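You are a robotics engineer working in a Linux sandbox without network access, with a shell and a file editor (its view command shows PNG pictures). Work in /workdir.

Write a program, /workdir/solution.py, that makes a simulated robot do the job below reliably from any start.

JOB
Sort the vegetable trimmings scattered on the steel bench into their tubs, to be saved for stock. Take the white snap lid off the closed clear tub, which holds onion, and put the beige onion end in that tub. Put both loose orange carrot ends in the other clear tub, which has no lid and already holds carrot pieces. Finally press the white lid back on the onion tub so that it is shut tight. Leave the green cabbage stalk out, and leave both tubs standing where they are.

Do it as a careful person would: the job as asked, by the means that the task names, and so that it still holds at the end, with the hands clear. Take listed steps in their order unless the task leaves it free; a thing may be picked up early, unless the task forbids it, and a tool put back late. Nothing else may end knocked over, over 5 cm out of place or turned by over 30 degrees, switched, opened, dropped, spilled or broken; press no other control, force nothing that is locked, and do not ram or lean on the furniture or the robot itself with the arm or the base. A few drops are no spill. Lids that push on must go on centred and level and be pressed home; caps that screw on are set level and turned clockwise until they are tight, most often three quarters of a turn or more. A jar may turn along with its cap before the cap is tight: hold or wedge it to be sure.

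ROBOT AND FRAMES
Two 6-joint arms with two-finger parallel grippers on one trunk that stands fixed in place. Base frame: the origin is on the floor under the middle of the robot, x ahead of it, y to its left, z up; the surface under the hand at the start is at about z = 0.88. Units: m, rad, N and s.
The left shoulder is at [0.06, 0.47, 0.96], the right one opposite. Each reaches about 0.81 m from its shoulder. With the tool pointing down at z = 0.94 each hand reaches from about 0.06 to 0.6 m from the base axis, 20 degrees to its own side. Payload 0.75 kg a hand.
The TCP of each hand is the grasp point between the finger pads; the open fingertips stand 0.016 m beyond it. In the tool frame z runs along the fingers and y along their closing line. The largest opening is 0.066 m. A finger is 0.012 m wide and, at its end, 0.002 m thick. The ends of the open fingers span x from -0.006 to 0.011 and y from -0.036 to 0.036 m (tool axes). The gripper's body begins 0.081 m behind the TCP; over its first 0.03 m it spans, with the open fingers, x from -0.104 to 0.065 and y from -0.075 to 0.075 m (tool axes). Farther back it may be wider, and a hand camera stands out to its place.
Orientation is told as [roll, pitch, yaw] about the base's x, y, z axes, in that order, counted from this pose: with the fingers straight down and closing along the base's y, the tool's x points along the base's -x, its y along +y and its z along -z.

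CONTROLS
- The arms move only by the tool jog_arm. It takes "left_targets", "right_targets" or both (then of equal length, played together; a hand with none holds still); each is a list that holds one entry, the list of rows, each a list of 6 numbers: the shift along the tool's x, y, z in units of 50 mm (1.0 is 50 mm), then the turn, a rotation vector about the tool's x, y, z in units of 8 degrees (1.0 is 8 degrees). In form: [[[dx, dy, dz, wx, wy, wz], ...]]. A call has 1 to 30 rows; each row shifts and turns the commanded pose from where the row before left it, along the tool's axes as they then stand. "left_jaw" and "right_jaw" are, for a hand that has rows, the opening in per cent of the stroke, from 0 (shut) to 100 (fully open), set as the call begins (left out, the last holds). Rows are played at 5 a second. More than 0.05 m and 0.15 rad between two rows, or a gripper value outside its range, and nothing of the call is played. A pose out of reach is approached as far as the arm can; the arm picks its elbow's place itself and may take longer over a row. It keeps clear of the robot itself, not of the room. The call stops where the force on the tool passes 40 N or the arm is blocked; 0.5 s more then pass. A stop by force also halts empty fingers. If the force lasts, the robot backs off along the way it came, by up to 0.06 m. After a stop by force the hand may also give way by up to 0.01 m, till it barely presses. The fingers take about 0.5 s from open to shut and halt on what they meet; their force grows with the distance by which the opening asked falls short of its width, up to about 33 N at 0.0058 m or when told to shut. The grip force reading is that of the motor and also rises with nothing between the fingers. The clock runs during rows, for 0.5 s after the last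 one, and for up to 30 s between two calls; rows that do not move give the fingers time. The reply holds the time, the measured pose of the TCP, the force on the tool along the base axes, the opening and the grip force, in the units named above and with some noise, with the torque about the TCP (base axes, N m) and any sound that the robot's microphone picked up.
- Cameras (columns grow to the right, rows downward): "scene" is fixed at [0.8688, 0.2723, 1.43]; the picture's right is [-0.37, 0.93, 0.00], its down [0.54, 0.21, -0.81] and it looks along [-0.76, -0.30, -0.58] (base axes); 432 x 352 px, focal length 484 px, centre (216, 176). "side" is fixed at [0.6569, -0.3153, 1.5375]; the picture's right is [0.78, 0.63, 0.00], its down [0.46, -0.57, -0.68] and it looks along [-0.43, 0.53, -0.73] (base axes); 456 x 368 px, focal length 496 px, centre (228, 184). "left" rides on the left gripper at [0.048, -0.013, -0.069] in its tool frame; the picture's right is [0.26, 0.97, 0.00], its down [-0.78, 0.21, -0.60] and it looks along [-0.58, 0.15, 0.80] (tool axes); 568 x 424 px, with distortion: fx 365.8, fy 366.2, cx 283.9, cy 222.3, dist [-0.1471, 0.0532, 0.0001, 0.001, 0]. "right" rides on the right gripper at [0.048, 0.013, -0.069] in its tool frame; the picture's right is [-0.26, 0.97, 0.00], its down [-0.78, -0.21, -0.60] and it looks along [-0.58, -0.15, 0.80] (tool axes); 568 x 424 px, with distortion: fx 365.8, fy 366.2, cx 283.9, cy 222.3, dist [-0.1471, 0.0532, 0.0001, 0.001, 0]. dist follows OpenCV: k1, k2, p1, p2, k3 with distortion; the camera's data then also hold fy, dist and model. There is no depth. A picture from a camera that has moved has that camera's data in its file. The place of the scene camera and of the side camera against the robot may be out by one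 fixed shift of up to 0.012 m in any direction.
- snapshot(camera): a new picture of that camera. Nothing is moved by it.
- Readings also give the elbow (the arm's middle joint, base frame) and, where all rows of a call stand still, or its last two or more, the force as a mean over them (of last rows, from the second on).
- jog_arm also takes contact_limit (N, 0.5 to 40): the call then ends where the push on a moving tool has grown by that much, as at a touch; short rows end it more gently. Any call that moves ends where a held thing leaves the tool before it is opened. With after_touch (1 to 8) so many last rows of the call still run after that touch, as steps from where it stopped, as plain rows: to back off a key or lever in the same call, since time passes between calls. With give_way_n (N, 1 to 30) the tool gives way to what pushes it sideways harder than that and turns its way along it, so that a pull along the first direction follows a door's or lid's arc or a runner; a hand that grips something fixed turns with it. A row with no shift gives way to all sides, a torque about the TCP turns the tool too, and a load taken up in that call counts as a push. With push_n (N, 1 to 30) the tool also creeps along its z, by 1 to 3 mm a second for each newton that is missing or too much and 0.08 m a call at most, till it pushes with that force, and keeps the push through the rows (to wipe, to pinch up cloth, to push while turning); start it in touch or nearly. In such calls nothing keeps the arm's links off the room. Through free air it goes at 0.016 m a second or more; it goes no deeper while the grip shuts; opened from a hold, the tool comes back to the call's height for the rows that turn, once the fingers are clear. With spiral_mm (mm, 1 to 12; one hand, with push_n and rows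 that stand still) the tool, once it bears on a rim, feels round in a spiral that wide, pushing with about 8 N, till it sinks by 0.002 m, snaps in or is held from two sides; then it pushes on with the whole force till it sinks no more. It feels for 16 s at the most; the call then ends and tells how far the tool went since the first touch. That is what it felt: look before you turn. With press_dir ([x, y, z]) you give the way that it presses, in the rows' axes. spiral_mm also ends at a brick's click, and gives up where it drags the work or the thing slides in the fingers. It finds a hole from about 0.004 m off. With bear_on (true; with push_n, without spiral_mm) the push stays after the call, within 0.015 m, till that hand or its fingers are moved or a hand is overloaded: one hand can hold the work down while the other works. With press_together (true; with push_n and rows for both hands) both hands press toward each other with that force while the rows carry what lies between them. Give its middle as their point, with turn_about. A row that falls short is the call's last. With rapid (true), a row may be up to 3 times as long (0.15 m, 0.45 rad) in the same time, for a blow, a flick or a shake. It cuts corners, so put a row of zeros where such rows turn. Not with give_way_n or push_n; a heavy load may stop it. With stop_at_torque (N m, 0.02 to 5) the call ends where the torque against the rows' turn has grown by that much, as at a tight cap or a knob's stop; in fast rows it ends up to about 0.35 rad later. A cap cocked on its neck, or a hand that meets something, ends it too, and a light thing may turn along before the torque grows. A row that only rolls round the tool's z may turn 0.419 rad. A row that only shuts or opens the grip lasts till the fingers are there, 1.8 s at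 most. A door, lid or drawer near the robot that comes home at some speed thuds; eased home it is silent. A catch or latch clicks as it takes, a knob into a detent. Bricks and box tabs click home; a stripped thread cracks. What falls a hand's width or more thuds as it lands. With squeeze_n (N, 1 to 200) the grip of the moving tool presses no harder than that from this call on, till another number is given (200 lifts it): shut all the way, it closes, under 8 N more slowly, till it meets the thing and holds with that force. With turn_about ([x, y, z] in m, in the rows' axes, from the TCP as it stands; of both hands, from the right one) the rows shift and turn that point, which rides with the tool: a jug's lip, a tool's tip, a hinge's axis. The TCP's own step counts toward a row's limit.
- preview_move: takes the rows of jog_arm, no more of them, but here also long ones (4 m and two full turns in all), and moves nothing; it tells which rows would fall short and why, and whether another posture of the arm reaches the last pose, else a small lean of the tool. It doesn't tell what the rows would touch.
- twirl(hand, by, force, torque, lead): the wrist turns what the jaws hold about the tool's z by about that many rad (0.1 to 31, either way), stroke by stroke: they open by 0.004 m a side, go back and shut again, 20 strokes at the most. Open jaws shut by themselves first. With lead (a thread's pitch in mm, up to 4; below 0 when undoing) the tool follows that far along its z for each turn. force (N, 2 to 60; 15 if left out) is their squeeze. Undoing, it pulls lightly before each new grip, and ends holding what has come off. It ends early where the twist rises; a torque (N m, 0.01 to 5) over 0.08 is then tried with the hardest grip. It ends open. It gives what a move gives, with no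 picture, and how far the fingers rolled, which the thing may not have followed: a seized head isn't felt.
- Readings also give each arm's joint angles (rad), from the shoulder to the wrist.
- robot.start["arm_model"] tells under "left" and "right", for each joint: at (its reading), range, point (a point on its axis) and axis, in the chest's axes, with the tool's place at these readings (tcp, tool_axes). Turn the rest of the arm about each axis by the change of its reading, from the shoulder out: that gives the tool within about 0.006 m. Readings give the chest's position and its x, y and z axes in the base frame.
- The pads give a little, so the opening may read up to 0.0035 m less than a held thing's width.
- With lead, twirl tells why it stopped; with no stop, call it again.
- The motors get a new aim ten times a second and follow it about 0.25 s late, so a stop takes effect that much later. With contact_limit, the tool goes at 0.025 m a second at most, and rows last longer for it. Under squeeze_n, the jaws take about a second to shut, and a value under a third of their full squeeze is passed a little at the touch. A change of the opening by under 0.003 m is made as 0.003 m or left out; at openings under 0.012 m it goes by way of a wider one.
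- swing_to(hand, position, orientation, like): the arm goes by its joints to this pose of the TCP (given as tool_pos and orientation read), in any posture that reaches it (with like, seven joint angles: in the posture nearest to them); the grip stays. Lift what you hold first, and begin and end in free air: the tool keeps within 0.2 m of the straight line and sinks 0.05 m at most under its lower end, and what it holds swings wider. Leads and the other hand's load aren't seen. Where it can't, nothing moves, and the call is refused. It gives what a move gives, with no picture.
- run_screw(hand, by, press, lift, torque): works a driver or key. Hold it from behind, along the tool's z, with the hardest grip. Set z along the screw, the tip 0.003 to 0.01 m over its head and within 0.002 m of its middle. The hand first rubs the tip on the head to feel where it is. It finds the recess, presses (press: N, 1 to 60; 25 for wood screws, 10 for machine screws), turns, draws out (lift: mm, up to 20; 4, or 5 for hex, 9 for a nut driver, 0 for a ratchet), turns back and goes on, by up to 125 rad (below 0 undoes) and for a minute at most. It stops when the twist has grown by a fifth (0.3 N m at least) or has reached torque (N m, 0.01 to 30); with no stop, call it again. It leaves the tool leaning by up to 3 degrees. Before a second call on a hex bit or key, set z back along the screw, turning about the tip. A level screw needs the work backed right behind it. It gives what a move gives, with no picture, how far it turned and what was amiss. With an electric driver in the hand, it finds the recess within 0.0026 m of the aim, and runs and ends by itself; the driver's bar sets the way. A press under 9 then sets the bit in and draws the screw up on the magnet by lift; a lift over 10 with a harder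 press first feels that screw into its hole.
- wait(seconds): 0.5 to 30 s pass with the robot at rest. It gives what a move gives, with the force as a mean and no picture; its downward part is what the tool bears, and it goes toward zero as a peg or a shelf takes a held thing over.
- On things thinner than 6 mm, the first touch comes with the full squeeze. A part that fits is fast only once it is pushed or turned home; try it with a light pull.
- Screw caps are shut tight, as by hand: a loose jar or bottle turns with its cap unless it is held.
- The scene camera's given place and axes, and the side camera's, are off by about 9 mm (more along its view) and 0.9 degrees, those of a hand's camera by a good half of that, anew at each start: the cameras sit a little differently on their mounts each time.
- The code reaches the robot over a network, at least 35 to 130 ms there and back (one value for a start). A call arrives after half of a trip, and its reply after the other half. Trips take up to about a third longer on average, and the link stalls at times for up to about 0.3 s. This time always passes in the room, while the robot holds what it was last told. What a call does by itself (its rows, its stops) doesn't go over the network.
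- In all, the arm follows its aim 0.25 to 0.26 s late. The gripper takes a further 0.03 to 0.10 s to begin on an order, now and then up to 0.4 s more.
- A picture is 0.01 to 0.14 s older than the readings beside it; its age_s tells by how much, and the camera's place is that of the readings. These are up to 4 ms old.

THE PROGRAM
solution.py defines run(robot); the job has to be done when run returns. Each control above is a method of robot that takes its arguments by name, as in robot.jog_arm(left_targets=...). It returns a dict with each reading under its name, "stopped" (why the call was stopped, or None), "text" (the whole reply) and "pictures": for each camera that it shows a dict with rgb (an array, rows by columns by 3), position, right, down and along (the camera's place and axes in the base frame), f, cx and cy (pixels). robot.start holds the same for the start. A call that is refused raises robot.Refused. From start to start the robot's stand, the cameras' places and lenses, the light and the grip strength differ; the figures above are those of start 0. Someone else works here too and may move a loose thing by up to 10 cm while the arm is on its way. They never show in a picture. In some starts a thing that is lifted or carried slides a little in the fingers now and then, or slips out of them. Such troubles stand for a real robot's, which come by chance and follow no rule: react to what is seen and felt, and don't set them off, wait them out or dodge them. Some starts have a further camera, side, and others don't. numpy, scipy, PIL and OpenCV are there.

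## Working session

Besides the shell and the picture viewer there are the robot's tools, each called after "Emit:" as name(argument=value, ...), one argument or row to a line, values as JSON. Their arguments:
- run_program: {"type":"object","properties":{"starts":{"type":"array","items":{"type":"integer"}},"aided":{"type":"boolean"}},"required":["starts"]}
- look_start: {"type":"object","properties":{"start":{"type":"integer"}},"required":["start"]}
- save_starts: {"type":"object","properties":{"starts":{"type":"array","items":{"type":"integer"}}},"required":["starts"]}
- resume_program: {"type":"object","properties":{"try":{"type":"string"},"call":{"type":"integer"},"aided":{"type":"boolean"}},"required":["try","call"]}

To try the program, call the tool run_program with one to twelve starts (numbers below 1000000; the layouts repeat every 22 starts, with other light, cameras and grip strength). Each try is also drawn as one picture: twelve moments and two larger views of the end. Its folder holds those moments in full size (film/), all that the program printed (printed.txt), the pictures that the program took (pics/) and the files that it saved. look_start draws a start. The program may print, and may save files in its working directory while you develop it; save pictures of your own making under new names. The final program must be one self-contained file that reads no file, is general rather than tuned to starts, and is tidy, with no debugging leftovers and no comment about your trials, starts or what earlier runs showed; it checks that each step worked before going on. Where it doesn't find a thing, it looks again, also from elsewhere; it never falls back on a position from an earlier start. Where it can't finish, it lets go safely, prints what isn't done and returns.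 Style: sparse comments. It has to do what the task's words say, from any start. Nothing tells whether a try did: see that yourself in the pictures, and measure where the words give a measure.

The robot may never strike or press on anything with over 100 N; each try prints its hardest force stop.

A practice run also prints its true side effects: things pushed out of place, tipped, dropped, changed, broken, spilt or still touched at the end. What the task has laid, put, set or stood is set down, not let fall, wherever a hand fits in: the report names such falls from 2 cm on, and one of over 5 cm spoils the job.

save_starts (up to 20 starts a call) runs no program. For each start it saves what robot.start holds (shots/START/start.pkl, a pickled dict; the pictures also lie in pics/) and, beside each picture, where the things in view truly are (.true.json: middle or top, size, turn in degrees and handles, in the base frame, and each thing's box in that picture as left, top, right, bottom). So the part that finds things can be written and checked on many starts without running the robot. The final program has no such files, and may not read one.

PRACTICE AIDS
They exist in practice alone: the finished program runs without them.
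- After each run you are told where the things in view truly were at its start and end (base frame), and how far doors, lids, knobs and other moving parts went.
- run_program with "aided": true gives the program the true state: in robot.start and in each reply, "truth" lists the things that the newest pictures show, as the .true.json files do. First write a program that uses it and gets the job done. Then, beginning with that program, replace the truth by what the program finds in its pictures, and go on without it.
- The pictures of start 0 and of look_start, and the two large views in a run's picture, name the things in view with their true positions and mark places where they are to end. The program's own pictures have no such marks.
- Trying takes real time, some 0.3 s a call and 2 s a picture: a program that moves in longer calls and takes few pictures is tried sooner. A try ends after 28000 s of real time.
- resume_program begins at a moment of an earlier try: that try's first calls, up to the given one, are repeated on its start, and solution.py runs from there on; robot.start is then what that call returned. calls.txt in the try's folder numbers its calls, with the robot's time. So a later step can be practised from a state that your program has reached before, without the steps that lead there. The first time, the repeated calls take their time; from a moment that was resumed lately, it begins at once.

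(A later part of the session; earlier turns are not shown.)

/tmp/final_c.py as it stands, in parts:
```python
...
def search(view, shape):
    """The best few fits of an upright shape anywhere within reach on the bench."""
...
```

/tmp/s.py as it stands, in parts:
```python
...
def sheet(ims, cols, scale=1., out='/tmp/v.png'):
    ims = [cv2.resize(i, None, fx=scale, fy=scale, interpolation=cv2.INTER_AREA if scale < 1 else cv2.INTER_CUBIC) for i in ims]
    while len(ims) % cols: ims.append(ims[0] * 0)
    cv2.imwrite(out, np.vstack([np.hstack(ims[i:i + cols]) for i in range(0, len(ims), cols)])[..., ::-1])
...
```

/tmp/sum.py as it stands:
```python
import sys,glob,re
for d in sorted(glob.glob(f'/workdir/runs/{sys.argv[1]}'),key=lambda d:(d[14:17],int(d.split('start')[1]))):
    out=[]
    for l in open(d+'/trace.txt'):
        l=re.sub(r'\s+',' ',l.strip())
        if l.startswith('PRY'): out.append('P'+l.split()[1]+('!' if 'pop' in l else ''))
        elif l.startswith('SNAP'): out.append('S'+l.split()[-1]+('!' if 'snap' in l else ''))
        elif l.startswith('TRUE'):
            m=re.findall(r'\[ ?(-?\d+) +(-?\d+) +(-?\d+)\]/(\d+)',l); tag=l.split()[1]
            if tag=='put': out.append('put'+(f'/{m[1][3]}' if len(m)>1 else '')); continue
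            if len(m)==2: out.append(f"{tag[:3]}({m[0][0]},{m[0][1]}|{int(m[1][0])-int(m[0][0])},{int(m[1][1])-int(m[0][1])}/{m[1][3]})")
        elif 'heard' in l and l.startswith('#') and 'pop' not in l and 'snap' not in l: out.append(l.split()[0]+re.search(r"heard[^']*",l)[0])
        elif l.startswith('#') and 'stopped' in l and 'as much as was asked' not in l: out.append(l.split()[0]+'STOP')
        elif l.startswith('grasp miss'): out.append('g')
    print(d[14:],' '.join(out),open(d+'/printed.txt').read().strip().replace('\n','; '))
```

Emit:
run_program(
  starts=[222,223,224,225,226,227,228,229,230,231,232,233],
)

```text
start 222: the program ran to its end; ended at 350 s after 199 calls; force stops 0; side effects: none; picture: runs/049_start222/film.png
truly, at the start (base frame, m): food tub middle [0.4, 0.03, 0.921], turned 90.0 degrees; onion end middle [0.299, 0.109, 0.89], turned 90.0 degrees; carrot end middle [0.302, 0.203, 0.889], turned 91.0 degrees; food tub middle [0.4, 0.29, 0.921], turned 90.0 degrees; carrot end middle [0.405, 0.16, 0.888], turned 91.0 degrees; old carrot piece middle [0.387, 0.288, 0.892], turned 101.0 degrees; food tub lid middle [0.4, 0.03, 0.961], turned 90.0 degrees; old carrot piece middle [0.419, 0.296, 0.893], turned 101.0 degrees; cabbage stalk middle [0.321, 0.41, 0.89], turned 90.0 degrees; peeled onion half middle [0.374, 0.03, 0.895], turned 90.0 degrees; peeled onion half middle [0.413, 0.052, 0.895], turned 90.0 degrees; peeled onion half middle [0.413, 0.007, 0.895], turned 90.0 degrees; table spoon middle [0.573, 0.3, 0.885], turned -179.0 degrees; fork middle [0.577, 0.255, 0.885], turned 178.0 degrees; table spoon middle [0.571, 0.39, 0.885], turned -177.0 degrees; fork middle [0.587, 0.345, 0.885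], turned -177.0 degrees
truly, at the end (base frame, m): food tub middle [0.396, 0.025, 0.921], turned 90.0 degrees; onion end middle [0.398, 0.019, 0.909], turned 150.0 degrees; carrot end middle [0.392, 0.311, 0.901], turned 60.0 degrees; food tub middle [0.4, 0.29, 0.921], turned 90.0 degrees; carrot end middle [0.402, 0.272, 0.897], turned 99.0 degrees; cabbage stalk middle [0.321, 0.41, 0.89], turned 90.0 degrees; old carrot piece middle [0.377, 0.289, 0.892], turned 109.0 degrees; old carrot piece middle [0.42, 0.296, 0.893], turned 101.0 degrees; table spoon middle [0.571, 0.39, 0.885], turned -177.0 degrees; table spoon middle [0.573, 0.3, 0.885], turned -179.0 degrees; fork middle [0.587, 0.345, 0.885], turned -177.0 degrees; ramekin middle [0.36, -0.11, 0.9], turned 90.0 degrees; fork middle [0.577, 0.255, 0.885], turned 178.0 degrees; food tub lid middle [0.396, 0.025, 0.961], turned 91.0 degrees; peeled onion half middle [0.41, 0.047, 0.895], turned 87.0 degrees; dinner plate middle [0.6, -0.21, 0.892], turned 90.0 degrees

start 223: the program ran to its end; ended at 344 s after 191 calls; force stops 0; side effects: none; picture: runs/049_start223/film.png
truly, at the start (base frame, m): food tub middle [0.45, -0.02, 0.921], turned 90.0 degrees; onion end middle [0.349, 0.059, 0.89], turned 90.0 degrees; carrot end middle [0.352, 0.153, 0.889], turned 91.0 degrees; food tub middle [0.45, 0.24, 0.921], turned 90.0 degrees; carrot end middle [0.455, 0.11, 0.888], turned 91.0 degrees; food tub lid middle [0.45, -0.02, 0.961], turned 90.0 degrees; old carrot piece middle [0.437, 0.238, 0.892], turned 101.0 degrees; ramekin middle [0.41, -0.16, 0.9], turned 90.0 degrees; peeled onion half middle [0.424, -0.02, 0.895], turned 90.0 degrees; old carrot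 piece middle [0.469, 0.246, 0.893], turned 101.0 degrees; peeled onion half middle [0.463, -0.043, 0.895], turned 90.0 degrees; cabbage stalk middle [0.371, 0.36, 0.89], turned 90.0 degrees; peeled onion half middle [0.463, 0.002, 0.895], turned 90.0 degrees; table spoon middle [0.623, 0.25, 0.885], turned -179.0 degrees; fork middle [0.627, 0.205, 0.885], turned 178.0 degrees; table spoon middle [0.621, 0.34, 0.885], turned -177.0 degrees
truly, at the end (base frame, m): food tub middle [0.453, -0.025, 0.921], turned 90.0 degrees; onion end middle [0.454, -0.031, 0.91], turned 140.0 degrees; carrot end middle [0.458, 0.266, 0.903], turned 113.0 degrees; food tub middle [0.45, 0.241, 0.921], turned 90.0 degrees; carrot end middle [0.44, 0.246, 0.901], turned 109.0 degrees; cabbage stalk middle [0.371, 0.36, 0.89], turned 90.0 degrees; old carrot piece middle [0.424, 0.232, 0.892], turned 107.0 degrees; old carrot piece middle [0.463, 0.248, 0.893], turned 90.0 degrees; ramekin middle [0.41, -0.16, 0.9], turned 90.0 degrees; sponge middle [0.59, 0.44, 0.896]; table spoon middle [0.621, 0.34, 0.885], turned -177.0 degrees; table spoon middle [0.623, 0.25, 0.885], turned -179.0 degrees; fork middle [0.637, 0.295, 0.885], turned -177.0 degrees; food tub lid middle [0.453, -0.025, 0.961], turned 95.0 degrees; fork middle [0.627, 0.205, 0.885], turned 178.0 degrees

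start 224: the program ran to its end; ended at 313 s after 187 calls; force stops 0; side effects: none; picture: runs/049_start224/film.png
truly, at the start (base frame, m): food tub middle [0.4, -0.02, 0.921], turned 90.0 degrees; onion end middle [0.299, 0.059, 0.89], turned 90.0 degrees; carrot end middle [0.302, 0.153, 0.889], turned 91.0 degrees; food tub middle [0.4, 0.24, 0.921], turned 90.0 degrees; carrot end middle [0.405, 0.11, 0.888], turned 91.0 degrees; food tub lid middle [0.4, -0.02, 0.961], turned 90.0 degrees; old carrot piece middle [0.387, 0.238, 0.892], turned 101.0 degrees; peeled onion half middle [0.374, -0.02, 0.895], turned 90.0 degrees; peeled onion half middle [0.413, 0.002, 0.895], turned 90.0 degrees; old carrot piece middle [0.419, 0.246, 0.893], turned 101.0 degrees; peeled onion half middle [0.413, -0.043, 0.895], turned 90.0 degrees; cabbage stalk middle [0.321, 0.36, 0.89], turned 90.0 degrees; ramekin middle [0.36, -0.16, 0.9], turned 90.0 degrees; fork middle [0.577, 0.205, 0.885], turned 178.0 degrees; table spoon middle [0.573, 0.25, 0.885], turned -179.0 degrees; fork middle [0.587, 0.295, 0.885], turned -177.0 degrees
truly, at the end (base frame, m): food tub middle [0.4, -0.027, 0.921], turned 90.0 degrees; onion end middle [0.405, -0.035, 0.911], turned 137.0 degrees; carrot end middle [0.405, 0.217, 0.907], turned 88.0 degrees; food tub middle [0.4, 0.24, 0.921], turned 90.0 degrees; carrot end middle [0.399, 0.265, 0.897], turned 126.0 degrees; cabbage stalk middle [0.321, 0.36, 0.89], turned 90.0 degrees; old carrot piece middle [0.387, 0.238, 0.892], turned 102.0 degrees; old carrot piece middle [0.417, 0.247, 0.893], turned 92.0 degrees; ramekin middle [0.36, -0.16, 0.9], turned 90.0 degrees; table spoon middle [0.571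, 0.34, 0.885], turned -177.0 degrees; table spoon middle [0.573, 0.25, 0.885], turned -179.0 degrees; fork middle [0.587, 0.295, 0.885], turned -177.0 degrees; fork middle [0.577, 0.205, 0.885], turned 178.0 degrees; dinner plate middle [0.6, -0.26, 0.892], turned 90.0 degrees; food tub lid middle [0.4, -0.027, 0.961], turned 91.0 degrees; peeled onion half middle [0.412, -0.05, 0.895], turned 91.0 degrees

start 225: the program ran to its end; ended at 355 s after 202 calls; force stops 0; side effects: none; picture: runs/049_start225/film.png
truly, at the start (base frame, m): food tub middle [0.4, 0.03, 0.921], turned 90.0 degrees; onion end middle [0.299, 0.109, 0.89], turned 90.0 degrees; carrot end middle [0.302, 0.203, 0.889], turned 91.0 degrees; food tub middle [0.4, 0.29, 0.921], turned 90.0 degrees; carrot end middle [0.405, 0.16, 0.888], turned 91.0 degrees; food tub lid middle [0.4, 0.03, 0.961], turned 90.0 degrees; old carrot piece middle [0.387, 0.288, 0.892], turned 101.0 degrees; old carrot piece middle [0.419, 0.296, 0.893], turned 101.0 degrees; peeled onion half middle [0.374, 0.03, 0.895], turned 90.0 degrees; peeled onion half middle [0.413, 0.052, 0.895], turned 90.0 degrees; cabbage stalk middle [0.321, 0.41, 0.89], turned 90.0 degrees; peeled onion half middle [0.413, 0.007, 0.895], turned 90.0 degrees; table spoon middle [0.573, 0.3, 0.885], turned -179.0 degrees; fork middle [0.577, 0.255, 0.885], turned 178.0 degrees; ramekin middle [0.36, -0.11, 0.9], turned 90.0 degrees; fork middle [0.587, 0.345, 0.885], turned -177.0 degrees
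truly, at the end (base frame, m): food tub middle [0.406, 0.026, 0.921], turned 91.0 degrees; onion end middle [0.409, 0.015, 0.911], turned 118.0 degrees; carrot end middle [0.407, 0.274, 0.903], turned 68.0 degrees; food tub middle [0.4, 0.291, 0.921], turned 90.0 degrees; carrot end middle [0.4, 0.314, 0.892], turned 119.0 degrees; cabbage stalk middle [0.321, 0.41, 0.89], turned 90.0 degrees; old carrot piece middle [0.381, 0.285, 0.892], turned 111.0 degrees; old carrot piece middle [0.43, 0.285, 0.893], turned 87.0 degrees; table spoon middle [0.571, 0.39, 0.885], turned -177.0 degrees; sponge middle [0.54, 0.49, 0.896]; table spoon middle [0.573, 0.3, 0.885], turned -179.0 degrees; fork middle [0.587, 0.345, 0.885], turned -177.0 degrees; ramekin middle [0.36, -0.11, 0.9], turned 90.0 degrees; fork middle [0.577, 0.255, 0.885], turned 178.0 degrees; food tub lid middle [0.406, 0.026, 0.961], turned 94.0 degrees; peeled onion half middle [0.42, 0.047, 0.895], turned 90.0 degrees

start 226: the program ran to its end; ended at 348 s after 200 calls; force stops 0; side effects: none; picture: runs/049_start226/film.png
truly, at the start (base frame, m): food tub middle [0.45, -0.02, 0.921], turned 90.0 degrees; onion end middle [0.349, 0.059, 0.89], turned 90.0 degrees; carrot end middle [0.351, 0.153, 0.889], turned 91.0 degrees; food tub middle [0.45, 0.24, 0.921], turned 90.0 degrees; carrot end middle [0.455, 0.111, 0.888], turned 91.0 degrees; food tub lid middle [0.45, -0.02, 0.961], turned 90.0 degrees; old carrot piece middle [0.437, 0.238, 0.892], turned 101.0 degrees; ramekin middle [0.41, -0.16, 0.9], turned 90.0 degrees; peeled onion half middle [0.424, -0.02, 0.895], turned 90.0 degrees; cabbage stalk middle [0.37, 0.36, 0.89], turned 90.0 degrees;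 old carrot piece middle [0.469, 0.246, 0.893], turned 101.0 degrees; peeled onion half middle [0.463, -0.042, 0.895], turned 90.0 degrees; peeled onion half middle [0.463, 0.003, 0.895], turned 90.0 degrees; table spoon middle [0.622, 0.25, 0.885], turned -179.0 degrees; fork middle [0.626, 0.205, 0.885], turned 178.0 degrees; table spoon middle [0.621, 0.34, 0.885], turned -177.0 degrees
truly, at the end (base frame, m): food tub middle [0.455, -0.024, 0.921], turned 89.0 degrees; onion end middle [0.457, -0.03, 0.909], turned 144.0 degrees; carrot end middle [0.457, 0.231, 0.903], turned 84.0 degrees; food tub middle [0.449, 0.241, 0.921], turned 90.0 degrees; carrot end middle [0.445, 0.27, 0.893], turned 158.0 degrees; cabbage stalk middle [0.37, 0.36, 0.89], turned 90.0 degrees; old carrot piece middle [0.434, 0.238, 0.892], turned 100.0 degrees; old carrot piece middle [0.475, 0.247, 0.893], turned 103.0 degrees; ramekin middle [0.41, -0.16, 0.9], turned 90.0 degrees; table spoon middle [0.621, 0.34, 0.885], turned -177.0 degrees; table spoon middle [0.622, 0.25, 0.885], turned -179.0 degrees; fork middle [0.637, 0.295, 0.885], turned -177.0 degrees; fork middle [0.626, 0.205, 0.885], turned 178.0 degrees; food tub lid middle [0.455, -0.024, 0.961], turned 95.0 degrees

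start 227: the program ran to its end; ended at 340 s after 190 calls; force stops 0; side effects: none; picture: runs/049_start227/film.png
truly, at the start (base frame, m): food tub middle [0.4, -0.02, 0.921], turned 90.0 degrees; onion end middle [0.299, 0.059, 0.89], turned 90.0 degrees; carrot end middle [0.302, 0.153, 0.889], turned 91.0 degrees; food tub middle [0.4, 0.24, 0.921], turned 90.0 degrees; carrot end middle [0.405, 0.11, 0.888], turned 91.0 degrees; food tub lid middle [0.4, -0.02, 0.961], turned 90.0 degrees; old carrot piece middle [0.387, 0.238, 0.892], turned 101.0 degrees; ramekin middle [0.36, -0.16, 0.9], turned 90.0 degrees; peeled onion half middle [0.374, -0.02, 0.895], turned 90.0 degrees; old carrot piece middle [0.419, 0.246, 0.893], turned 101.0 degrees; peeled onion half middle [0.413, -0.043, 0.895], turned 90.0 degrees; cabbage stalk middle [0.321, 0.36, 0.89], turned 90.0 degrees; peeled onion half middle [0.413, 0.002, 0.895], turned 90.0 degrees; table spoon middle [0.573, 0.25, 0.885], turned -179.0 degrees; fork middle [0.577, 0.205, 0.885], turned 178.0 degrees; table spoon middle [0.571, 0.34, 0.885], turned -177.0 degrees
truly, at the end (base frame, m): food tub middle [0.397, -0.023, 0.921], turned 89.0 degrees; onion end middle [0.417, -0.032, 0.91], turned 142.0 degrees; carrot end middle [0.404, 0.217, 0.908], turned 89.0 degrees; food tub middle [0.401, 0.24, 0.921], turned 90.0 degrees; carrot end middle [0.402, 0.262, 0.897], turned 107.0 degrees; cabbage stalk middle [0.321, 0.36, 0.89], turned 90.0 degrees; old carrot piece middle [0.387, 0.238, 0.892], turned 102.0 degrees; old carrot piece middle [0.419, 0.246, 0.893], turned 82.0 degrees; ramekin middle [0.36, -0.16, 0.9], turned 90.0 degrees; table spoon middle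 [0.573, 0.25, 0.885], turned -179.0 degrees; dinner plate middle [0.6, -0.26, 0.892], turned 90.0 degrees; fork middle [0.577, 0.205, 0.885], turned 178.0 degrees; food tub lid middle [0.397, -0.023, 0.961], turned 85.0 degrees; peeled onion half middle [0.409, -0.047, 0.895], turned 90.0 degrees

start 228: the program ran to its end; ended at 348 s after 201 calls; force stops 0; side effects: none; picture: runs/049_start228/film.png
truly, at the start (base frame, m): food tub middle [0.4, 0.03, 0.921], turned 90.0 degrees; onion end middle [0.299, 0.109, 0.89], turned 90.0 degrees; carrot end middle [0.302, 0.203, 0.889], turned 91.0 degrees; food tub middle [0.4, 0.29, 0.921], turned 90.0 degrees; carrot end middle [0.405, 0.16, 0.888], turned 91.0 degrees; food tub lid middle [0.4, 0.03, 0.961], turned 90.0 degrees; old carrot piece middle [0.387, 0.288, 0.892], turned 101.0 degrees; old carrot piece middle [0.419, 0.296, 0.893], turned 101.0 degrees; peeled onion half middle [0.374, 0.03, 0.895], turned 90.0 degrees; peeled onion half middle [0.413, 0.052, 0.895], turned 90.0 degrees; peeled onion half middle [0.413, 0.007, 0.895], turned 90.0 degrees; cabbage stalk middle [0.321, 0.41, 0.89], turned 90.0 degrees; fork middle [0.577, 0.255, 0.885], turned 178.0 degrees; table spoon middle [0.573, 0.3, 0.885], turned -179.0 degrees; ramekin middle [0.36, -0.11, 0.9], turned 90.0 degrees; fork middle [0.587, 0.345, 0.885], turned -177.0 degrees
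truly, at the end (base frame, m): food tub middle [0.395, 0.022, 0.921], turned 89.0 degrees; onion end middle [0.395, 0.011, 0.911], turned 113.0 degrees; carrot end middle [0.406, 0.269, 0.899], turned 67.0 degrees; food tub middle [0.4, 0.292, 0.921], turned 89.0 degrees; carrot end middle [0.401, 0.314, 0.893], turned 113.0 degrees; cabbage stalk middle [0.321, 0.41, 0.89], turned 90.0 degrees; old carrot piece middle [0.382, 0.288, 0.892], turned 106.0 degrees; old carrot piece middle [0.43, 0.294, 0.893], turned 98.0 degrees; table spoon middle [0.571, 0.39, 0.885], turned -177.0 degrees; table spoon middle [0.573, 0.3, 0.885], turned -179.0 degrees; fork middle [0.587, 0.345, 0.885], turned -177.0 degrees; ramekin middle [0.36, -0.11, 0.9], turned 90.0 degrees; fork middle [0.577, 0.255, 0.885], turned 178.0 degrees; food tub lid middle [0.395, 0.022, 0.961], turned 90.0 degrees; dinner plate middle [0.6, -0.21, 0.892], turned 90.0 degrees; peeled onion half middle [0.408, 0.041, 0.895], turned 77.0 degrees

start 229: the program ran to its end; ended at 323 s after 187 calls; force stops 0; side effects: none; picture: runs/049_start229/film.png
truly, at the start (base frame, m): food tub middle [0.45, -0.02, 0.921], turned 90.0 degrees; onion end middle [0.349, 0.059, 0.89], turned 90.0 degrees; carrot end middle [0.352, 0.153, 0.889], turned 91.0 degrees; food tub middle [0.45, 0.24, 0.921], turned 90.0 degrees; carrot end middle [0.455, 0.11, 0.888], turned 91.0 degrees; food tub lid middle [0.45, -0.02, 0.961], turned 90.0 degrees; ramekin middle [0.41, -0.16, 0.9], turned 90.0 degrees; peeled onion half middle [0.424, -0.02, 0.895], turned 90.0 degrees; peeled onion half middle [0.463, -0.043, 0.895], turned 90.0 degrees; old carrot piece middle [0.437,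 0.238, 0.892], turned 101.0 degrees; peeled onion half middle [0.463, 0.002, 0.895], turned 90.0 degrees; old carrot piece middle [0.469, 0.246, 0.893], turned 101.0 degrees; cabbage stalk middle [0.371, 0.36, 0.89], turned 90.0 degrees; table spoon middle [0.623, 0.25, 0.885], turned -179.0 degrees; fork middle [0.627, 0.205, 0.885], turned 178.0 degrees
truly, at the end (base frame, m): food tub middle [0.459, -0.019, 0.921], turned 89.0 degrees; onion end middle [0.459, -0.024, 0.908], turned 146.0 degrees; carrot end middle [0.457, 0.236, 0.925], turned 83.0 degrees; food tub middle [0.45, 0.24, 0.921], turned 90.0 degrees; carrot end middle [0.456, 0.234, 0.908], turned 109.0 degrees; cabbage stalk middle [0.371, 0.36, 0.89], turned 90.0 degrees; old carrot piece middle [0.437, 0.238, 0.892], turned 100.0 degrees; old carrot piece middle [0.472, 0.246, 0.893], turned 101.0 degrees; ramekin middle [0.41, -0.16, 0.9], turned 90.0 degrees; sponge middle [0.59, 0.44, 0.896]; table spoon middle [0.621, 0.34, 0.885], turned -177.0 degrees; table spoon middle [0.623, 0.25, 0.885], turned -179.0 degrees; fork middle [0.637, 0.295, 0.885], turned -177.0 degrees; food tub lid middle [0.459, -0.019, 0.961], turned 90.0 degrees; fork middle [0.627, 0.205, 0.885], turned 178.0 degrees

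start 230: the program ran to its end; ended at 385 s after 214 calls; force stops 0; side effects: none; picture: runs/049_start230/film.png
truly, at the start (base frame, m): food tub middle [0.4, -0.02, 0.921], turned 90.0 degrees; onion end middle [0.299, 0.059, 0.89], turned 90.0 degrees; carrot end middle [0.302, 0.153, 0.889], turned 91.0 degrees; food tub middle [0.4, 0.24, 0.921], turned 90.0 degrees; carrot end middle [0.405, 0.11, 0.888], turned 91.0 degrees; food tub lid middle [0.4, -0.02, 0.961], turned 90.0 degrees; old carrot piece middle [0.387, 0.238, 0.892], turned 101.0 degrees; ramekin middle [0.36, -0.16, 0.9], turned 90.0 degrees; peeled onion half middle [0.374, -0.02, 0.895], turned 90.0 degrees; old carrot piece middle [0.419, 0.246, 0.893], turned 101.0 degrees; peeled onion half middle [0.413, 0.002, 0.895], turned 90.0 degrees; cabbage stalk middle [0.321, 0.36, 0.89], turned 90.0 degrees; table spoon middle [0.573, 0.25, 0.885], turned -179.0 degrees; fork middle [0.577, 0.205, 0.885], turned 178.0 degrees; table spoon middle [0.571, 0.34, 0.885], turned -177.0 degrees; fork middle [0.587, 0.295, 0.885], turned -177.0 degrees
truly, at the end (base frame, m): food tub middle [0.401, -0.028, 0.921], turned 90.0 degrees; onion end middle [0.402, -0.037, 0.91], turned 120.0 degrees; carrot end middle [0.406, 0.228, 0.915], turned 68.0 degrees; food tub middle [0.4, 0.24, 0.921], turned 90.0 degrees; carrot end middle [0.399, 0.264, 0.897], turned 119.0 degrees; cabbage stalk middle [0.321, 0.36, 0.89], turned 90.0 degrees; old carrot piece middle [0.386, 0.237, 0.892], turned 103.0 degrees; old carrot piece middle [0.416, 0.246, 0.893], turned 90.0 degrees; ramekin middle [0.36, -0.16, 0.9], turned 90.0 degrees; table spoon middle [0.571, 0.34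, 0.885], turned -177.0 degrees; table spoon middle [0.573, 0.25, 0.885], turned -179.0 degrees; fork middle [0.587, 0.295, 0.885], turned -177.0 degrees; fork middle [0.577, 0.205, 0.885], turned 178.0 degrees; food tub lid middle [0.401, -0.028, 0.961], turned 95.0 degrees; dinner plate middle [0.6, -0.26, 0.892], turned 90.0 degrees; peeled onion half middle [0.414, -0.051, 0.895], turned 90.0 degrees

start 231: the program ran to its end; ended at 318 s after 190 calls; force stops 0; side effects: none; picture: runs/049_start231/film.png
truly, at the start (base frame, m): food tub middle [0.4, 0.03, 0.921], turned 90.0 degrees; onion end middle [0.299, 0.109, 0.89], turned 90.0 degrees; carrot end middle [0.302, 0.203, 0.889], turned 91.0 degrees; food tub middle [0.4, 0.29, 0.921], turned 90.0 degrees; carrot end middle [0.405, 0.16, 0.888], turned 91.0 degrees; old carrot piece middle [0.387, 0.288, 0.892], turned 101.0 degrees; food tub lid middle [0.4, 0.03, 0.961], turned 90.0 degrees; old carrot piece middle [0.419, 0.296, 0.893], turned 101.0 degrees; cabbage stalk middle [0.321, 0.41, 0.89], turned 90.0 degrees; peeled onion half middle [0.374, 0.03, 0.895], turned 90.0 degrees; peeled onion half middle [0.413, 0.052, 0.895], turned 90.0 degrees; peeled onion half middle [0.413, 0.007, 0.895], turned 90.0 degrees; table spoon middle [0.573, 0.3, 0.885], turned -179.0 degrees; fork middle [0.577, 0.255, 0.885], turned 178.0 degrees; ramekin middle [0.36, -0.11, 0.9], turned 90.0 degrees; table spoon middle [0.571, 0.39, 0.885], turned -177.0 degrees
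truly, at the end (base frame, m): food tub middle [0.401, 0.027, 0.921], turned 90.0 degrees; onion end middle [0.402, 0.017, 0.91], turned 106.0 degrees; carrot end middle [0.407, 0.287, 0.914], turned 92.0 degrees; food tub middle [0.399, 0.291, 0.921], turned 90.0 degrees; carrot end middle [0.398, 0.314, 0.894], turned 121.0 degrees; cabbage stalk middle [0.321, 0.41, 0.89], turned 90.0 degrees; old carrot piece middle [0.381, 0.286, 0.892], turned 110.0 degrees; old carrot piece middle [0.421, 0.291, 0.893], turned 83.0 degrees; sponge middle [0.54, 0.49, 0.896]; table spoon middle [0.571, 0.39, 0.885], turned -177.0 degrees; table spoon middle [0.573, 0.3, 0.885], turned -179.0 degrees; ramekin middle [0.36, -0.11, 0.9], turned 90.0 degrees; fork middle [0.587, 0.345, 0.885], turned -177.0 degrees; fork middle [0.577, 0.255, 0.885], turned 178.0 degrees; food tub lid middle [0.401, 0.027, 0.961], turned 98.0 degrees; peeled onion half middle [0.414, 0.05, 0.895], turned 90.0 degrees

start 232: the program ran to its end; ended at 331 s after 183 calls; force stops 0; side effects: none; picture: runs/049_start232/film.png
truly, at the start (base frame, m): food tub middle [0.45, -0.02, 0.921], turned 90.0 degrees; onion end middle [0.349, 0.059, 0.89], turned 90.0 degrees; carrot end middle [0.352, 0.153, 0.889], turned 91.0 degrees; food tub middle [0.45, 0.24, 0.921], turned 90.0 degrees; carrot end middle [0.455, 0.11, 0.888], turned 91.0 degrees; food tub lid middle [0.45, -0.02, 0.961], turned 90.0 degrees; ramekin middle [0.41, -0.16, 0.9], turned 90.0 degrees; old carrot piece middle [0.437, 0.238, 0.892], turned 101.0 degrees; peeled onion half middle [0.463, 0.002, 0.895], turned 90.0 degrees; old carrot piece middle [0.469, 0.246, 0.893], turned 101.0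 degrees; cabbage stalk middle [0.371, 0.36, 0.89], turned 90.0 degrees; table spoon middle [0.623, 0.25, 0.885], turned -179.0 degrees; fork middle [0.627, 0.205, 0.885], turned 178.0 degrees
truly, at the end (base frame, m): food tub middle [0.447, -0.024, 0.921], turned 90.0 degrees; onion end middle [0.45, -0.032, 0.91], turned 138.0 degrees; carrot end middle [0.456, 0.226, 0.906], turned 79.0 degrees; food tub middle [0.45, 0.242, 0.921], turned 89.0 degrees; carrot end middle [0.449, 0.265, 0.894], turned 118.0 degrees; cabbage stalk middle [0.371, 0.36, 0.89], turned 90.0 degrees; old carrot piece middle [0.432, 0.236, 0.892], turned 110.0 degrees; old carrot piece middle [0.476, 0.243, 0.893], turned 90.0 degrees; ramekin middle [0.41, -0.16, 0.9], turned 90.0 degrees; sponge middle [0.59, 0.44, 0.896]; table spoon middle [0.621, 0.34, 0.885], turned -177.0 degrees; table spoon middle [0.623, 0.25, 0.885], turned -179.0 degrees; fork middle [0.637, 0.295, 0.885], turned -177.0 degrees; food tub lid middle [0.447, -0.024, 0.961], turned 89.0 degrees; fork middle [0.627, 0.205, 0.885], turned 178.0 degrees; dinner plate middle [0.65, -0.26, 0.892], turned 90.0 degrees

start 233: the program ran to its end; ended at 343 s after 200 calls; force stops 0; side effects: none; picture: runs/049_start233/film.png
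truly, at the start (base frame, m): food tub middle [0.4, -0.02, 0.921], turned 90.0 degrees; onion end middle [0.299, 0.059, 0.89], turned 90.0 degrees; carrot end middle [0.301, 0.153, 0.889], turned 91.0 degrees; food tub middle [0.4, 0.24, 0.921], turned 90.0 degrees; carrot end middle [0.405, 0.111, 0.888], turned 91.0 degrees; food tub lid middle [0.4, -0.02, 0.961], turned 90.0 degrees; ramekin middle [0.36, -0.16, 0.9], turned 90.0 degrees; old carrot piece middle [0.387, 0.238, 0.892], turned 101.0 degrees; peeled onion half middle [0.374, -0.02, 0.895], turned 90.0 degrees; old carrot piece middle [0.419, 0.246, 0.893], turned 101.0 degrees; peeled onion half middle [0.413, -0.042, 0.895], turned 90.0 degrees; cabbage stalk middle [0.32, 0.36, 0.89], turned 90.0 degrees; peeled onion half middle [0.413, 0.003, 0.895], turned 90.0 degrees; table spoon middle [0.572, 0.25, 0.885], turned -179.0 degrees; fork middle [0.576, 0.205, 0.885], turned 178.0 degrees; table spoon middle [0.571, 0.34, 0.885], turned -177.0 degrees
truly, at the end (base frame, m): food tub middle [0.395, -0.028, 0.921], turned 90.0 degrees; onion end middle [0.402, -0.034, 0.913], turned 130.0 degrees; carrot end middle [0.408, 0.237, 0.917], turned 103.0 degrees; food tub middle [0.4, 0.241, 0.921], turned 90.0 degrees; carrot end middle [0.4, 0.262, 0.899], turned 101.0 degrees; cabbage stalk middle [0.32, 0.36, 0.89], turned 90.0 degrees; old carrot piece middle [0.385, 0.238, 0.892], turned 104.0 degrees; old carrot piece middle [0.418, 0.248, 0.893], turned 91.0 degrees; ramekin middle [0.36, -0.16, 0.9], turned 90.0 degrees; sponge middle [0.54, 0.44, 0.896]; table spoon middle [0.571, 0.34, 0.885], turned -177.0 degrees; table spoon middle [0.572, 0.25, 0.885], turned -179.0 degrees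; fork middle [0.587, 0.295, 0.885], turned -177.0 degrees; dinner plate middle [0.6, -0.26, 0.892], turned 90.0 degrees; fork middle [0.576, 0.205, 0.885], turned 178.0 degrees; food tub lid middle [0.395, -0.028, 0.961], turned 89.0 degrees
```

```bash
cd /workdir && for d in runs/049_*; do echo "== $d: printed: $(wc -c < $d/printed.txt) bytes; $(cat $d/printed.txt | head -3)"; done; head -20 runs/049_start230/calls.txt; ls runs/049_start230 runs/049_start230/film; python3 /tmp/sum.py '049*' 2>&1 | tail -30
```

```text
== runs/049_start222: printed: 0 bytes; 
== runs/049_start223: printed: 0 bytes; 
== runs/049_start224: printed: 0 bytes; 
== runs/049_start225: printed: 0 bytes; 
== runs/049_start226: printed: 0 bytes; 
== runs/049_start227: printed: 0 bytes; 
== runs/049_start228: printed: 0 bytes; 
== runs/049_start229: printed: 0 bytes; 
== runs/049_start230: printed: 0 bytes; 
== runs/049_start231: printed: 0 bytes; 
== runs/049_start232: printed: 0 bytes; 
== runs/049_start233: printed: 0 bytes; 
1 3.2 s jog_arm
2 5.5 s jog_arm
3 5.6 s snapshot
4 9.8 s jog_arm
5 9.9 s snapshot
6 13.2 s jog_arm
7 13.3 s snapshot
8 18.9 s jog_arm
9 19.1 s snapshot
10 23.0 s jog_arm
11 25.9 s jog_arm
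12 26.1 s snapshot
13 30.5 s jog_arm
14 30.7 s snapshot
15 38.2 s jog_arm
16 38.3 s snapshot
17 42.1 s jog_arm
18 45.2 s jog_arm
19 45.3 s snapshot
20 48.4 s jog_arm
runs/049_start230:
calls.txt
film
film.png
pics
printed.txt
solution.py

runs/049_start230/film:
00_0s.png
01_26s.png
02_51s.png
03_73s.png
04_95s.png
05_113s.png
06_142s.png
07_169s.png
08_213s.png
09_270s.png
10_316s.png
11_385s.png
Traceback (most recent call last):
  File "/tmp/sum.py", line 4, in <module>
    for l in open(d+'/trace.txt'):
             ~~~~^^^^^^^^^^^^^^^^
FileNotFoundError: [Errno 2] No such file or directory: '/workdir/runs/049_start222/trace.txt'
```

View /workdir/runs/049_start230/film.png

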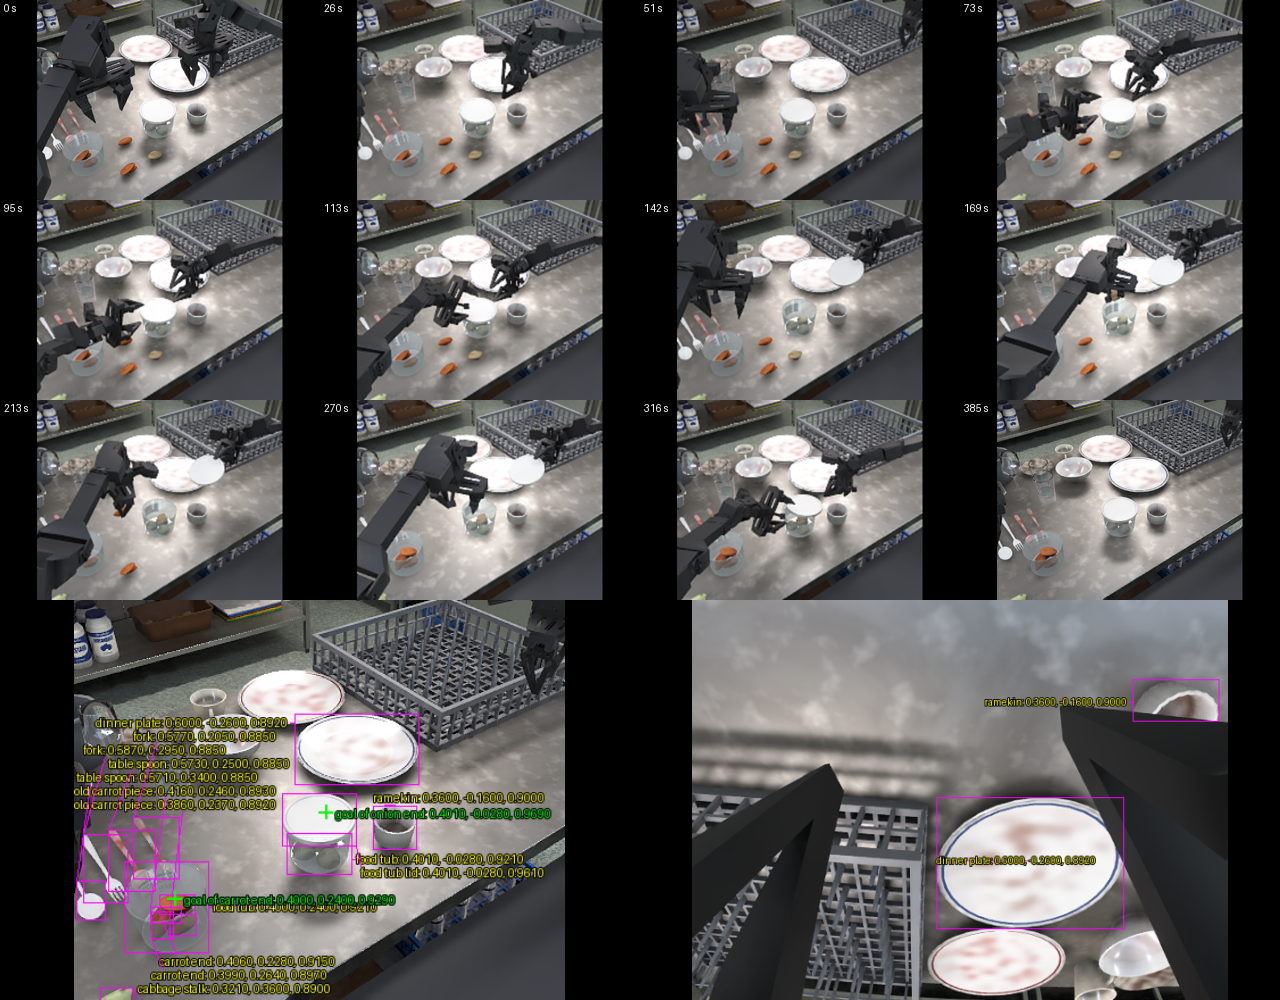

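```bash
cd /workdir && ls runs/049_start230/pics | head -8; for d in runs/049_*; do echo "$d $(ls $d/pics/*.png | sed 's/.*_\([a-z]*\).png/\1/' | cut -c1 | tr -d '\n')"; done
cat > /tmp/sheet.py <<'E'
import sys,glob,cv2,numpy as np,os
d=sys.argv[1]; a=int(sys.argv[2]); b=int(sys.argv[3])
fs=[f for f in sorted(glob.glob(d+'/pics/*.png')) if f.endswith('left.png') or f.endswith('right.png')][a:b]
ims=[]
for f in fs:
    im=cv2.resize(cv2.imread(f),(213,159),interpolation=cv2.INTER_AREA)
    cv2.putText(im,os.path.basename(f)[:-4],(2,12),0,.42,(0,255,255),1)
    ims.append(im)
while len(ims)%6: ims.append(ims[0]*0)
cv2.imwrite('/tmp/sheet.png',np.vstack([np.hstack(ims[i:i+6]) for i in range(0,len(ims),6)]))
E
python3 /tmp/sheet.py runs/049_start230 18 66
```

```text
000_left.json
000_left.png
000_right.json
000_right.png
000_scene.json
000_scene.png
000_side.json
000_side.png
runs/049_start222 lrssllllrrrlllrrrlllrlrlrllllllllllllllllllllllllllllrrrrrr
runs/049_start223 lrssllllrrrlllrrrlllrlrlrllllllllllllllllllllllllrrrrrr
runs/049_start224 lrssllllrrrlllrrrlllrlrlllllllllllllllllllllllllrrrrrr
runs/049_start225 lrssllllrrrlllrrrlllrlrlrllllllllllllllllllllllllllllrrrrrr
runs/049_start226 lrssllllrrrlllrrrlllrlrlrllllllllllllllllllllllllllllrrrrrr
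runs/049_start227 lrssllllrrrlllrrrlllrlrlllllllllllllllllllllllllllrrrrrr
runs/049_start228 lrssllllrrrlllrrrlllrlrlrllllllllllllllllllllllllllllrrrrrr
runs/049_start229 lrssllllrrrlllrrrlllrlrlllllllllllllllllllllllllllrrrrrr
runs/049_start230 lrssllllrrrlllrrrlllrlrlrlllllllllllllllllllllllllllllrrrrrrrr
runs/049_start231 lrssllllrrrlllrrrlllrlrlllllllllllllllllllllllllllrrrrrr
runs/049_start232 lrssllllrrrlllrrrlllrlrllllllllllllllllllllllllrrrrrr
runs/049_start233 lrssllllrrrlllrrrlllrlrlrlllllllllllllllllllllllllllrrrrrr
```

View /tmp/sheet.png

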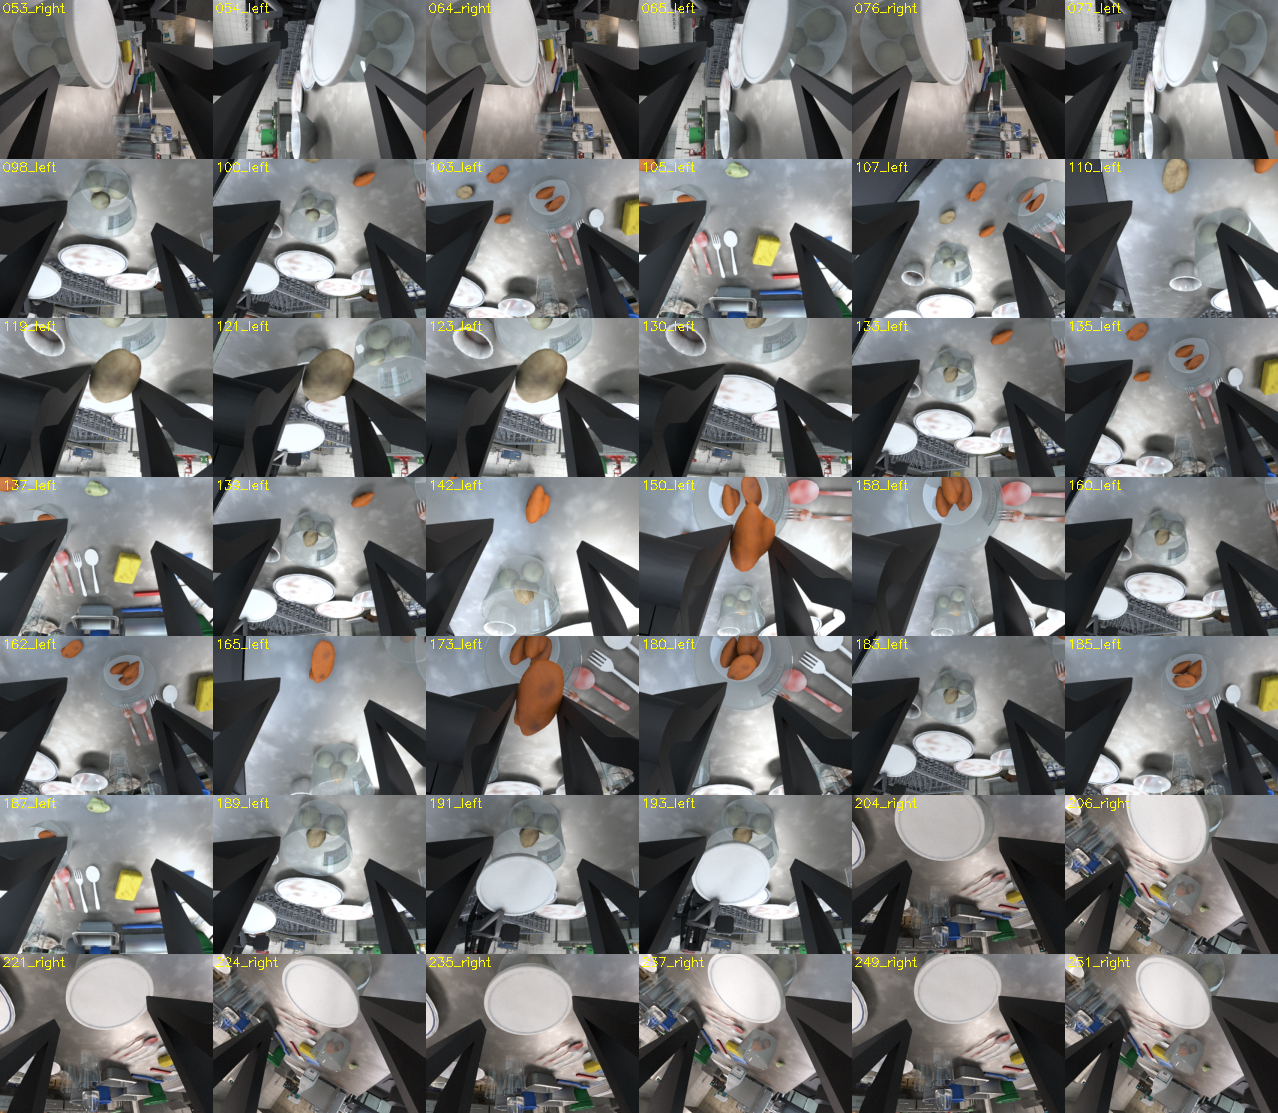

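```bash
cd /workdir && cat > /tmp/cnt.py <<'E'
import sys,glob,re
for d in sorted(glob.glob('/workdir/runs/'+sys.argv[1])):
    ps=[(int(m[1]),m[2][0]) for m in (re.search(r'(\d+)_(left|right)\.png',f) for f in sorted(glob.glob(d+'/pics/*.png'))) if m][2:]
    s=''.join(c for _,c in ps)
    m=max(re.finditer('l+',s),key=lambda m:len(m[0]))
    idx=[i for i,_ in ps[m.start():m.end()]]
    gaps=[b-a for a,b in zip(idx,idx[1:])]
    print(d.split('/')[-1],'long gaps in sorting:',[g for g in gaps if g>5],'lid looks',(len(s)-m.end())/2,'printed:',repr(open(d+'/printed.txt').read()))
E
python3 /tmp/cnt.py '049*'; cmp solution.py /tmp/final_c.py && echo same
```

```text
049_start222 long gaps in sorting: [21, 9, 8, 9, 8, 8, 8] lid looks 3.0 printed: ''
049_start223 long gaps in sorting: [21, 9, 7, 9, 8, 9, 7] lid looks 3.0 printed: ''
049_start224 long gaps in sorting: [22, 9, 8, 9, 8, 9, 7] lid looks 3.0 printed: ''
049_start225 long gaps in sorting: [21, 9, 8, 8, 8, 9, 7] lid looks 3.0 printed: ''
049_start226 long gaps in sorting: [22, 9, 7, 8, 8, 8, 8] lid looks 3.0 printed: ''
049_start227 long gaps in sorting: [22, 9, 9, 8, 8, 8, 7] lid looks 3.0 printed: ''
049_start228 long gaps in sorting: [22, 9, 8, 9, 8, 8, 8] lid looks 3.0 printed: ''
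049_start229 long gaps in sorting: [22, 9, 7, 9, 8, 9, 7] lid looks 3.0 printed: ''
049_start230 long gaps in sorting: [21, 9, 7, 8, 8, 8, 7] lid looks 4.0 printed: ''
049_start231 long gaps in sorting: [22, 9, 9, 8, 8, 8, 7] lid looks 3.0 printed: ''
049_start232 long gaps in sorting: [22, 9, 7, 8, 8, 8, 8] lid looks 3.0 printed: ''
049_start233 long gaps in sorting: [21, 9, 8, 8, 8, 9, 7] lid looks 3.0 printed: ''
same
```

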